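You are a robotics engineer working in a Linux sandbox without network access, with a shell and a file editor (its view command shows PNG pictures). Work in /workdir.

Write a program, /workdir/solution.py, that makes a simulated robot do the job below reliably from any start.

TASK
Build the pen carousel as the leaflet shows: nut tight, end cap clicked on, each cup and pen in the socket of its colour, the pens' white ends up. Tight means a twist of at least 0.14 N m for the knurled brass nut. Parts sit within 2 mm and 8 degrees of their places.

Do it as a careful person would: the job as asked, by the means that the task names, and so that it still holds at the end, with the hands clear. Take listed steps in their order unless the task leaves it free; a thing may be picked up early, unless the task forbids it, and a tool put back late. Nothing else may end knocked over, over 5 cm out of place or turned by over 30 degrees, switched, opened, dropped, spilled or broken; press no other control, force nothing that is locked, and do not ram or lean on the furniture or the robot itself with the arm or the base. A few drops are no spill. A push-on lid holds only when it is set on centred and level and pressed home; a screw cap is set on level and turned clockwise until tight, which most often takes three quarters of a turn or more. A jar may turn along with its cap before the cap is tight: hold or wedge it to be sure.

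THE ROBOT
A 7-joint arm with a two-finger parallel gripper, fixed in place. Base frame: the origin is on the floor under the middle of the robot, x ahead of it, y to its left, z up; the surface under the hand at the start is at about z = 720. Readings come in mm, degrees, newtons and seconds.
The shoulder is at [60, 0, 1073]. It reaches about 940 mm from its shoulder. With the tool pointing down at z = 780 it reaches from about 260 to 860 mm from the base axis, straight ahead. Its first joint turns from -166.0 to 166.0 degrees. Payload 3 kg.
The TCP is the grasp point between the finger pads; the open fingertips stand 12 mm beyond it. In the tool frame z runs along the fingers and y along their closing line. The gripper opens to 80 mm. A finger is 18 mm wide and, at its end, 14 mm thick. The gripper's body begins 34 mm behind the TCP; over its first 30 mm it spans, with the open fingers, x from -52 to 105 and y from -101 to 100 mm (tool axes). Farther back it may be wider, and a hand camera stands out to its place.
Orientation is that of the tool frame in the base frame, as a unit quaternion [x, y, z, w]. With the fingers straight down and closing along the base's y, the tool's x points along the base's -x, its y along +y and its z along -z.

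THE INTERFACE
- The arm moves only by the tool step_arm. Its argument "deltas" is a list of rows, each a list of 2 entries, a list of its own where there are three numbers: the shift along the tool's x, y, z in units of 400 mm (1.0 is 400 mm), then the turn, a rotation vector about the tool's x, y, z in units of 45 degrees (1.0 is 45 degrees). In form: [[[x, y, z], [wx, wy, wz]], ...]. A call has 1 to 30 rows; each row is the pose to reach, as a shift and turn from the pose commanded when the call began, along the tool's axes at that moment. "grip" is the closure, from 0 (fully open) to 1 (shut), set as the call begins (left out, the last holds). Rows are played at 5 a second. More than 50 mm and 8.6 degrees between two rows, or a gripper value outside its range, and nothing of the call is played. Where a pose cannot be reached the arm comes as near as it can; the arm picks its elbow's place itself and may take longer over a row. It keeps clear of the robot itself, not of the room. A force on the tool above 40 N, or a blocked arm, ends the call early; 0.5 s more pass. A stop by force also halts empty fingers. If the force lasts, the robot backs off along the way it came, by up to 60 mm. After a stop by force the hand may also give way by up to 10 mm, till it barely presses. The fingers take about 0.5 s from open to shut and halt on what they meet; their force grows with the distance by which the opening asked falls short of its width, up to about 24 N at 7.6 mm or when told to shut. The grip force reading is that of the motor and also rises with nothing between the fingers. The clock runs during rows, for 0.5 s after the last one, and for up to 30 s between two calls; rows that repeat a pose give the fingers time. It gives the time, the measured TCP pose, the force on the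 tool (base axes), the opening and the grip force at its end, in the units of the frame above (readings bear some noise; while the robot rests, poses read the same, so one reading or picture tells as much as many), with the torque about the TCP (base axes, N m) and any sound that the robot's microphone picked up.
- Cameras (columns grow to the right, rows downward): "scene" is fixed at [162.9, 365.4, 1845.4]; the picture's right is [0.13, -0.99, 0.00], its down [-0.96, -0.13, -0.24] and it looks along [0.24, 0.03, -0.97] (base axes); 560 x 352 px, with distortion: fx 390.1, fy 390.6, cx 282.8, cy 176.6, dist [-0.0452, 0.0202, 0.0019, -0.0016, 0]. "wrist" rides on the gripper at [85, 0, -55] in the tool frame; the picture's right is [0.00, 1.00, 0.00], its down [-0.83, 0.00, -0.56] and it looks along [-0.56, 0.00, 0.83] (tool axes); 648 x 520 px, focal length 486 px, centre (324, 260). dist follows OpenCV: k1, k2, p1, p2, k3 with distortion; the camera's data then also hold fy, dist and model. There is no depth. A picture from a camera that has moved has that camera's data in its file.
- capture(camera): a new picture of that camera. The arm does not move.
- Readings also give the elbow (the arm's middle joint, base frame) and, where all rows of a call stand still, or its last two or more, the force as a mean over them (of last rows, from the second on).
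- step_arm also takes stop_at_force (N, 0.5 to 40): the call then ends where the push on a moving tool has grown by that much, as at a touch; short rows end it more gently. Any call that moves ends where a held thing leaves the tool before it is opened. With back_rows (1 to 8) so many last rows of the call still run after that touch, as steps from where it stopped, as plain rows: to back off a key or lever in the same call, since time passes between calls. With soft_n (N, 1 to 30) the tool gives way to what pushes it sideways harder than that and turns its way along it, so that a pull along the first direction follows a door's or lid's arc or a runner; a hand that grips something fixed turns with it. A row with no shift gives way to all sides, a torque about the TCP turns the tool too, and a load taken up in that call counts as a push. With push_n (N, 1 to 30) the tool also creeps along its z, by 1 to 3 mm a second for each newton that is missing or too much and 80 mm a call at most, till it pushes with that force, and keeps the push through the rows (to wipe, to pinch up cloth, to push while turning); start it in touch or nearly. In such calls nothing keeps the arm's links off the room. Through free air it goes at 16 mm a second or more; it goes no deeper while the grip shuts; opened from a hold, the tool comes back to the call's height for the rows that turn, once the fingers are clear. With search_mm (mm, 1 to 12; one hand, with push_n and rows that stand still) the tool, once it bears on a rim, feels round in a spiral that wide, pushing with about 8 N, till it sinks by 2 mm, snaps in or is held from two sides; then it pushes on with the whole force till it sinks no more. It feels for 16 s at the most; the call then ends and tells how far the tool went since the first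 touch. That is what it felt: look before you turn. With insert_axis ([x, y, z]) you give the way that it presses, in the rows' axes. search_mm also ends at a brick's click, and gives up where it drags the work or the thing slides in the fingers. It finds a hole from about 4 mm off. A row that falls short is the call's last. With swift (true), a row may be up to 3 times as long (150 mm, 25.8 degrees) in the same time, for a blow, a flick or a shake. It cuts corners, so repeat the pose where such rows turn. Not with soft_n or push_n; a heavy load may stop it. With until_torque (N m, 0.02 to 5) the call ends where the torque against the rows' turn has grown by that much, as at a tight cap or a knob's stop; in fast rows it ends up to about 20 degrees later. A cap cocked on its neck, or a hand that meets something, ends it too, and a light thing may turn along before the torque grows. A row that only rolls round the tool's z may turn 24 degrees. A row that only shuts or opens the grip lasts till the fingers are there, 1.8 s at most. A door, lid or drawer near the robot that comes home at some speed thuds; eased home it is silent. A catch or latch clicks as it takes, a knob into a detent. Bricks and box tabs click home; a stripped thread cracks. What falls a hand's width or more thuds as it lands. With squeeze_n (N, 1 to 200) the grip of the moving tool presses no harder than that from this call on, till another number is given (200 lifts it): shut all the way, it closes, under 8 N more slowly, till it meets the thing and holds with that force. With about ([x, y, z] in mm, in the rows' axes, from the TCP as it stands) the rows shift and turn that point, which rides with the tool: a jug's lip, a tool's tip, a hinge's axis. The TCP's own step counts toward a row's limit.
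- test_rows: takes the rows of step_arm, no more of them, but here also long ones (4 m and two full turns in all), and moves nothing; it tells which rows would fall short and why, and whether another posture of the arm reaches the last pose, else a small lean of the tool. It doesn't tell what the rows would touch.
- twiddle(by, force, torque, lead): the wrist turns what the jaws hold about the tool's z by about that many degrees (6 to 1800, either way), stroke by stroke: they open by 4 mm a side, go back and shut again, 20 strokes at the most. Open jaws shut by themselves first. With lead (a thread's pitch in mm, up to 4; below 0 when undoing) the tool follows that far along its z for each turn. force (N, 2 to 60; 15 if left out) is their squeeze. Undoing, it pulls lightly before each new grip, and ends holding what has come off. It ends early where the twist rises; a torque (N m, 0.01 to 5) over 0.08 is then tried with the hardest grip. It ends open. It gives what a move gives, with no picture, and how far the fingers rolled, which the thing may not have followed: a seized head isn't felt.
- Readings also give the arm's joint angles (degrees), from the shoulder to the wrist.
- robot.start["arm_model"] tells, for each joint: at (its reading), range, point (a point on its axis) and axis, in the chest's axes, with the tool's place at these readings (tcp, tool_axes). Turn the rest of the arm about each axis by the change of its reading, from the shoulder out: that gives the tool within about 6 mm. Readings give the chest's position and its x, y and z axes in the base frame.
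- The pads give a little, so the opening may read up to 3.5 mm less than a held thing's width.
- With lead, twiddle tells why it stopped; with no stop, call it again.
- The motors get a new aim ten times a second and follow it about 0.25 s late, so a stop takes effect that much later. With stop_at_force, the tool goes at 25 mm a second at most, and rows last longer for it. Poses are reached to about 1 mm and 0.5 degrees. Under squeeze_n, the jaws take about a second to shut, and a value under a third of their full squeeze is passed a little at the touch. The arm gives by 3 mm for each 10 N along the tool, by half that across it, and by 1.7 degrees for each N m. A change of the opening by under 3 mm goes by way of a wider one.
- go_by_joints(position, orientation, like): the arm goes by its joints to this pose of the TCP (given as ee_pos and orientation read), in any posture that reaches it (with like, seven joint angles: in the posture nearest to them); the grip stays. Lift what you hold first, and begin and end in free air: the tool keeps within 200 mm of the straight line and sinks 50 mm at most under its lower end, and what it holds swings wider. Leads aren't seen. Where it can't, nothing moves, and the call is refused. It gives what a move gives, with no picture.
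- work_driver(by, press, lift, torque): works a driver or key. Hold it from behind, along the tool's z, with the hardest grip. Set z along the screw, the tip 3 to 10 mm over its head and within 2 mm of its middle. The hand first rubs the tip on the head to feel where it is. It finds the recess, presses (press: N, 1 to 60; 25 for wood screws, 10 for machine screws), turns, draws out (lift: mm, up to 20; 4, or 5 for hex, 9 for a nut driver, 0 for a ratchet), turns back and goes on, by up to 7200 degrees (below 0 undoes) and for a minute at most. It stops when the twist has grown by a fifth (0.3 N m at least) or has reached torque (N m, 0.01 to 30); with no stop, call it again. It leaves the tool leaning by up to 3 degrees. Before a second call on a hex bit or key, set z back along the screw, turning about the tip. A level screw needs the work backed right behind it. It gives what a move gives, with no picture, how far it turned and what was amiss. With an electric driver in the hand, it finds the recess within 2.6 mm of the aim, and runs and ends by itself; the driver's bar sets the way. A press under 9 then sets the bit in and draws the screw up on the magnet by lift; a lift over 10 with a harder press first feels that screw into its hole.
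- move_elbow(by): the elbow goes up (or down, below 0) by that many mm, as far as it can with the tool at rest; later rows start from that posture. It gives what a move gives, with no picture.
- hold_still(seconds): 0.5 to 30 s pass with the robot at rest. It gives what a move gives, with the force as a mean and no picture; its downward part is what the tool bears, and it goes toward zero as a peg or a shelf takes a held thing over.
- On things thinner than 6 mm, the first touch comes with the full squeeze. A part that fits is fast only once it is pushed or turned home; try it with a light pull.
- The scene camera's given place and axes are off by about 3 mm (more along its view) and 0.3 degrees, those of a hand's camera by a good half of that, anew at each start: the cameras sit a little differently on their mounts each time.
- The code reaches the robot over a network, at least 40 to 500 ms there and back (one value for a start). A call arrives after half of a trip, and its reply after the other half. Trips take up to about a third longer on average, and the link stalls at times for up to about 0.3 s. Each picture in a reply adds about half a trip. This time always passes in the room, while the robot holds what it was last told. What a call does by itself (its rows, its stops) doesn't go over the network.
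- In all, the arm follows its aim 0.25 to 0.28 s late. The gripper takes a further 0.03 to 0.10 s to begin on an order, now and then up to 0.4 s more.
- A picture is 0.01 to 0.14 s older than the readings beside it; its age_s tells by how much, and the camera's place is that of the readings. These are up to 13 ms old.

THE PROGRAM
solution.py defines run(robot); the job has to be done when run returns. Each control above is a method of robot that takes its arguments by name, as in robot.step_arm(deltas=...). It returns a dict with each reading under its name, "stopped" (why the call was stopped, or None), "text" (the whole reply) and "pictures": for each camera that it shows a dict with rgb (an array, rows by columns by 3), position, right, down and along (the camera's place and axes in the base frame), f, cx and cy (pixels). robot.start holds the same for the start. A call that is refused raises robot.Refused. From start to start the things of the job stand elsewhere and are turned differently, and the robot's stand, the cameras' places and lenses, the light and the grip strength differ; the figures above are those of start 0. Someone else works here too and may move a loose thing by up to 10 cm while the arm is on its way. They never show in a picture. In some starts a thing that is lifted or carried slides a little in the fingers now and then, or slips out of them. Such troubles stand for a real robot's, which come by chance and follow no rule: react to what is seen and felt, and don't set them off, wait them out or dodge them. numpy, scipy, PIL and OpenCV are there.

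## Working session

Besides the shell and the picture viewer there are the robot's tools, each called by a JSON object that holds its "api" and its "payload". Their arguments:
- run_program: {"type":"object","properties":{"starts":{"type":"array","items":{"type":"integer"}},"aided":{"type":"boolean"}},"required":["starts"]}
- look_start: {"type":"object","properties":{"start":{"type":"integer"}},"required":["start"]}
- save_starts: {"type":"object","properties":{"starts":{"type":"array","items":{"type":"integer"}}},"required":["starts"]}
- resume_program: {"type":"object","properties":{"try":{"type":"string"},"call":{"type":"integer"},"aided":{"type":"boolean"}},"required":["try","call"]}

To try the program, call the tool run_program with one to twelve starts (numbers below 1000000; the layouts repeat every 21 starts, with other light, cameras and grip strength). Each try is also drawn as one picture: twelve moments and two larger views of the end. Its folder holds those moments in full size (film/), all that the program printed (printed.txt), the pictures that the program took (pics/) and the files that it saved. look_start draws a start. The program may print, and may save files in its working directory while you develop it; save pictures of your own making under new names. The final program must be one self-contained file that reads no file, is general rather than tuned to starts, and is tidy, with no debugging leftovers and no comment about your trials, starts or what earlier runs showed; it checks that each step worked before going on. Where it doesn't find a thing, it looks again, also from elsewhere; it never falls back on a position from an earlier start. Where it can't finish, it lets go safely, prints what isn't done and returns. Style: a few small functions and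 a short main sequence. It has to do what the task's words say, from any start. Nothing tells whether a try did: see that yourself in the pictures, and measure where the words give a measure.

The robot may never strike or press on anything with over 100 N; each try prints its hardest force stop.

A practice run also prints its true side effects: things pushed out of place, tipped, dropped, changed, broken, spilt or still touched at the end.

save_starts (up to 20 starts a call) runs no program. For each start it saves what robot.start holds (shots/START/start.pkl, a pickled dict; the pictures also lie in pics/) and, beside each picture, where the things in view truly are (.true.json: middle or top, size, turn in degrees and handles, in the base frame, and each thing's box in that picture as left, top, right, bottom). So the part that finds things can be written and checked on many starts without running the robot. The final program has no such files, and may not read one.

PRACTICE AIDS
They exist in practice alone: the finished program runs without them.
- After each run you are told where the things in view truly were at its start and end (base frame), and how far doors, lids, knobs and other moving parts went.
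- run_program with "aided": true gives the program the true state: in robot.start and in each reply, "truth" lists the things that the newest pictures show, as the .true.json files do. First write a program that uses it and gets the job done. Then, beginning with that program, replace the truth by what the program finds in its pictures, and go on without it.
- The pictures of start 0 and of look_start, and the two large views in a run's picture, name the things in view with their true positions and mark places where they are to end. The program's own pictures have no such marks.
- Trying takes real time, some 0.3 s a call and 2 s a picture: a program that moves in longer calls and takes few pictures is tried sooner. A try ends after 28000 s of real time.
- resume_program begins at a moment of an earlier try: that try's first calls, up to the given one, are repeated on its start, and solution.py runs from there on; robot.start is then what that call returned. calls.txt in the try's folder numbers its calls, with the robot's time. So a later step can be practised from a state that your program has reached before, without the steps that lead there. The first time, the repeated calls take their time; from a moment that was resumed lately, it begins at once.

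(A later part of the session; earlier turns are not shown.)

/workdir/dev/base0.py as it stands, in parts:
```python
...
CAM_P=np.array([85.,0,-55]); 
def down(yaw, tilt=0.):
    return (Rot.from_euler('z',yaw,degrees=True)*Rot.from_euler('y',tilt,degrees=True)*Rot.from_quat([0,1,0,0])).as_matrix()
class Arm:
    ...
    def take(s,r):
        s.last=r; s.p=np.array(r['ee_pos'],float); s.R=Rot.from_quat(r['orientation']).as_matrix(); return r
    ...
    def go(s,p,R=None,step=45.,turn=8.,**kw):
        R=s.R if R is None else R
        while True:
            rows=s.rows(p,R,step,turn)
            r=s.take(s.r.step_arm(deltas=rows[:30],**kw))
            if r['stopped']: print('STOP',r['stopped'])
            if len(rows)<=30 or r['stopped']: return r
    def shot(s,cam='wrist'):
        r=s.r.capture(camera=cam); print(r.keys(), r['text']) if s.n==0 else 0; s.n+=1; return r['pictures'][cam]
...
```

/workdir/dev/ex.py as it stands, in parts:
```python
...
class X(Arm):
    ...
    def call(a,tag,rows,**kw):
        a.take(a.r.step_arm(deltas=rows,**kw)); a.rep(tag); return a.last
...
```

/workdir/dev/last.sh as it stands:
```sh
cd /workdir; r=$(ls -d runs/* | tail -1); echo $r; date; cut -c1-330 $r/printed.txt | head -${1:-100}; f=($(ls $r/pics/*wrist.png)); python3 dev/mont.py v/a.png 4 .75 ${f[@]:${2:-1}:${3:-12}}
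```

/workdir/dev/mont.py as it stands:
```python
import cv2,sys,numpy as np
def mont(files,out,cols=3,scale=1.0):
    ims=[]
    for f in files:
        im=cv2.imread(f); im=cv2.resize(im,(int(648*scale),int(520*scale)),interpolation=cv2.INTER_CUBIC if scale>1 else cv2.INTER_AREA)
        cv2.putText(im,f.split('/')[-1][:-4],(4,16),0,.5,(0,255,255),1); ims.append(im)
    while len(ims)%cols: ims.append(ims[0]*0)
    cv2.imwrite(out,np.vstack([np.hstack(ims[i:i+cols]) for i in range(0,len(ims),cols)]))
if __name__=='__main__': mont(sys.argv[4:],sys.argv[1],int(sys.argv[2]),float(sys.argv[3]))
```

```bash
bash /workdir/dev/last.sh 70 1 12 | grep -v -e chest -e elbow -e joint 
```

```text
runs/010_start0
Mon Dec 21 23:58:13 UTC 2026
nut [413.5, 558.7, 852.4] F [-0.7, -0.9, -1.0] T [0.03, 0.01, 0.0] w 27.5 23.3 stopped in row 16: touch
dict_keys(['stopped', 'text', 'taken', 'truth', 'pictures']) taken
clock: 401.1
ee_pos: [413.8, 559.2, 850.2]
orientation: [0.539, 0.842, -0.004, 0.003]
ft_force: [0.4, 0.0, -0.2]
mean force: [0.11, 0.03, 0.07]
ft_torque: [0.0, -0.03, 0.02]
gripper_width: 42.6
gripper_force: 0.1
stops so far: 2, the hardest at 58 N
fingers rolled: 1030.0
strokes: 7
clock: 462.1
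ee_pos: [412.8, 559.0, 847.6]
orientation: [0.541, 0.841, -0.003, 0.0]
ft_force: [0.3, 0.4, 0.7]
mean force: [0.11, 0.0, -0.07]
ft_torque: [0.01, 0.03, -0.01]
gripper_width: 41.7
gripper_force: 0.1
stops so far: 2, the hardest at 58 N
fingers rolled: 900.0
strokes: 6
clock: 505.7
ee_pos: [414.2, 558.7, 846.1]
orientation: [0.828, -0.561, 0.002, 0.002]
ft_force: [-0.4, -0.8, -0.4]
mean force: [0.11, 0.17, 0.12]
ft_torque: [-0.02, 0.0, -0.01]
gripper_width: 41.7
gripper_force: 0.0
stops so far: 2, the hardest at 58 N
fingers rolled: 363.0
strokes: 5
stopped: the twist at the wrist rose to the torque asked for
STOP stopped in row 1: the force on the tool passed its limit at 43 N (the readings are from after the stop); the commanded pose is now the measured one
STOP stopped in row 2: the force on the tool passed its limit at 51 N (the readings are from after the stop); the commanded pose is now the measured one
STOP stopped in row 1: the force on the tool passed its limit at 60 N (the readings are from after the stop); the commanded pose is now the measured one
STOP stopped in row 1: the force on the tool passed its limit at 44 N (the readings are from after the stop); the commanded pose is now the measured one
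STOP stopped in row 1: the force on the tool passed its limit at 60 N (the readings are from after the stop); the commanded pose is now the measured one
STOP stopped in row 1: the force on the tool passed its limit at 42 N (the readings are from after the stop); the commanded pose is now the measured one
grip [460.6, 450.5, 758.0] F [0.0, -2.5, -1.0] T [0.06, -0.11, 0.18] w 0.0 19.2 mean force: [-0.78, -2.28, 2.53]
lifted [456.0, 448.5, 902.9] F [0.1, -0.6, 0.3] T [0.0, 0.0, 0.02] w 0.0 19.3 mean force: [-0.12, 0.01, 0.24]
cap [413.3, 557.9, 860.3] F [-0.5, 0.6, 0.3] T [0.0, 0.0, 0.03] w 0.0 18.5 stopped in row 11: touch
push [413.4, 558.1, 860.3] F [-3.0, -2.9, 10.9] T [-0.01, 0.04, -0.03] w 0.0 18.3 mean force: [-2.02, -1.42, 9.55]
push [413.4, 558.1, 860.3] F [-4.6, -6.3, 20.9] T [-0.09, 0.06, 0.01] w 0.0 18.7 mean force: [-4.47, -5.32, 19.27]
open [413.5, 558.1, 860.2] F [-0.3, 0.1, -0.2] T [0.01, -0.02, 0.0] w 32.2 0.1 mean force: [0.25, -0.02, -0.28]
```

View /workdir/v/a.png

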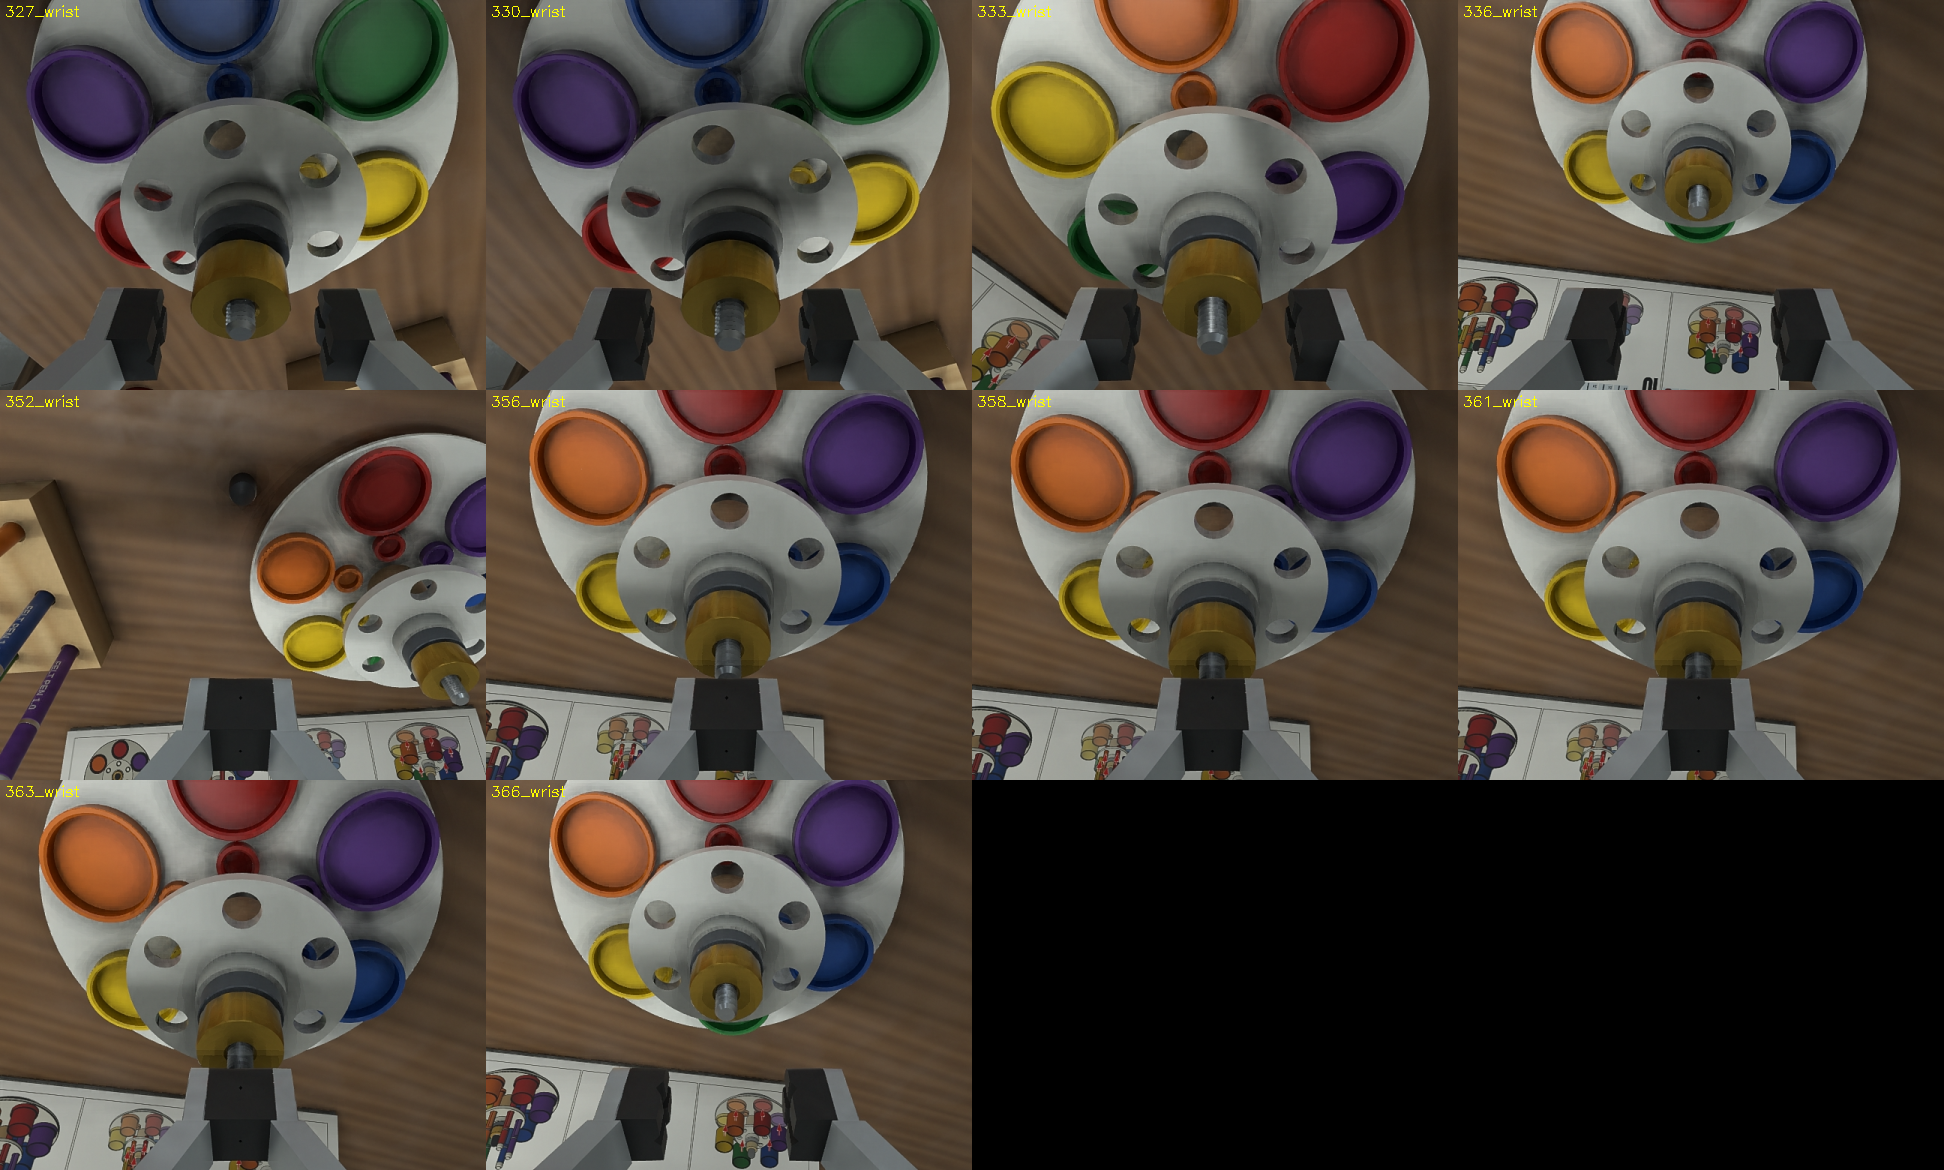

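View /workdir/runs/010_start0/film.png

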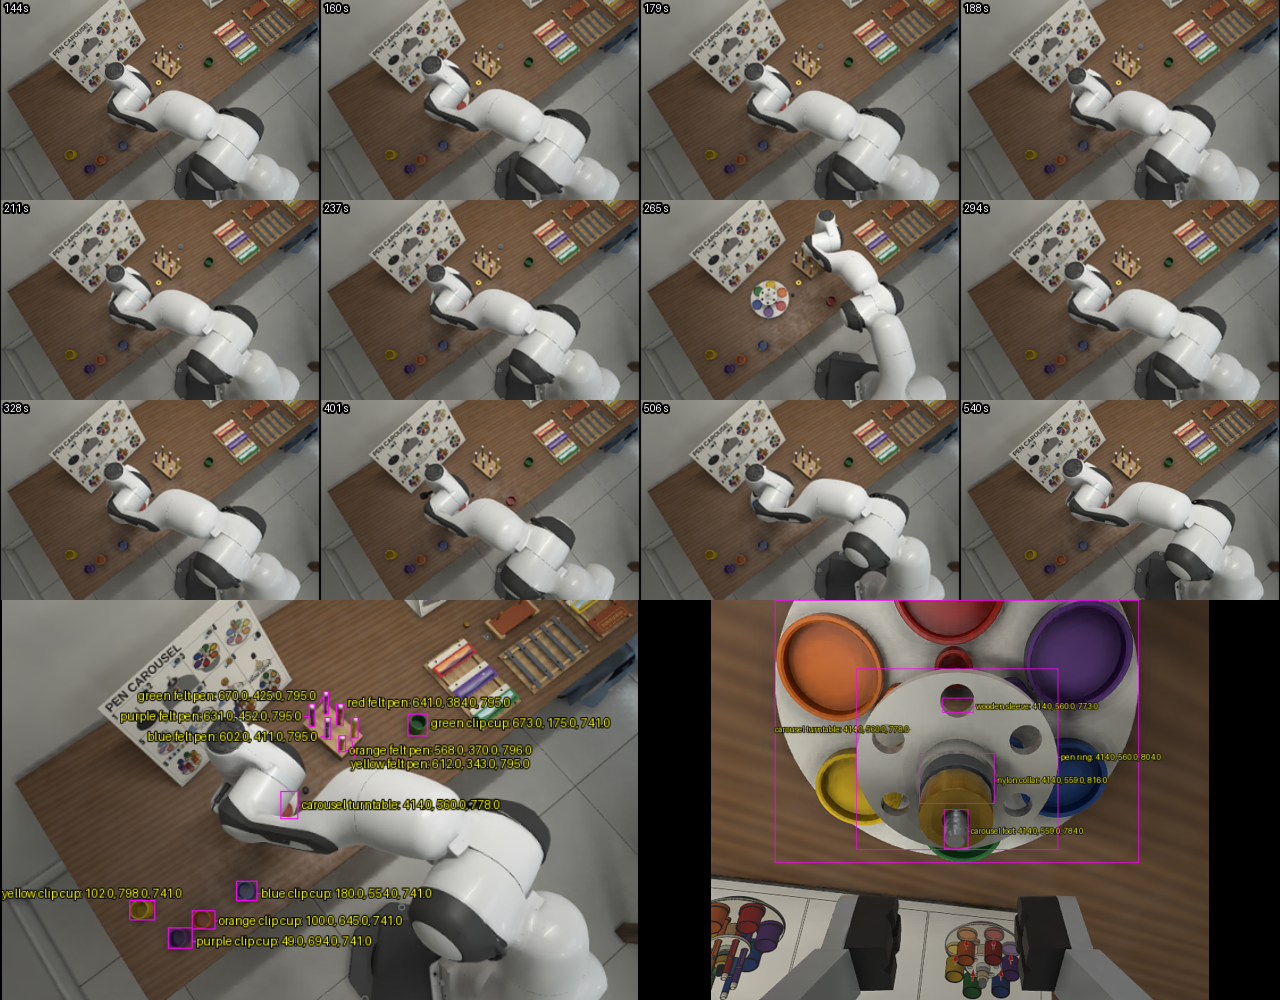

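```bash
cd /workdir; ls runs/010_start0/film runs/009_start0/film; python3 -c "
import cv2,glob
print(cv2.imread(glob.glob('runs/010_start0/film/*')[0]).shape)"; tail -42 runs/010_start0/calls.txt | head -12
```

```text
runs/009_start0/film:
00_0s.png
01_22s.png
02_39s.png
03_62s.png
04_80s.png
05_106s.png
06_125s.png
07_157s.png
08_189s.png
09_238s.png
10_283s.png
11_336s.png

runs/010_start0/film:
00_144s.png
01_160s.png
02_179s.png
03_188s.png
04_211s.png
05_237s.png
06_265s.png
07_294s.png
08_328s.png
09_401s.png
10_506s.png
11_540s.png
(400, 640, 3)
280 331.4 s capture
281 335.0 s step_arm
282 338.9 s step_arm
283 339.1 s capture
284 401.1 s twiddle
285 401.2 s capture
286 462.1 s twiddle
287 462.3 s capture
288 505.7 s twiddle
289 505.9 s capture
290 507.0 s step_arm
291 508.9 s step_arm
```

```bash
cd /workdir/dev; cat > e9.py <<'E'
def run(robot):
    a=X(robot); c=robot.start['pictures']['scene']
    if abs(c['position'][0]-162.9)<.2:
        o=np.array(c['position']); al=np.array(c['along']); P=o+al*420
        z=np.array([.5,.866,0]); z-=al*(z@al); z/=np.linalg.norm(z)
        for x in (np.cross(al,z),al,-al,-np.cross(al,z)):
            R=np.c_[x,np.cross(z,x),z]
            try:
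                a.take(robot.go_by_joints(position=(P+z*70).tolist(),orientation=Rot.from_matrix(R).as_quat().tolist())); a.call('x',[Z]*2,grip=.5); print(a.last['orientation'],a.last['joint angles']); robot.capture(camera='scene')
            except robot.Refused as e: print(e)
        return
    az0=np.degrees(np.arctan2(a.p[1],a.p[0]-60)); azs=[-25,5,35,65,95]
    if az0>35: azs=azs[::-1]
    a.go([*a.p[:2],1120])
    for az in azs:
        u=np.array([np.cos(np.radians(az)),np.sin(np.radians(az)),0]); R=down(az,20)
        a.go(np.array([60,0,1230])+u*410-R@CAM_P,R); a.call('s',[Z]); print(a.last['joint angles']); a.shot()
E
cat base0.py ex.py e9.py > ../solution.py
```

```text
(no output)
```

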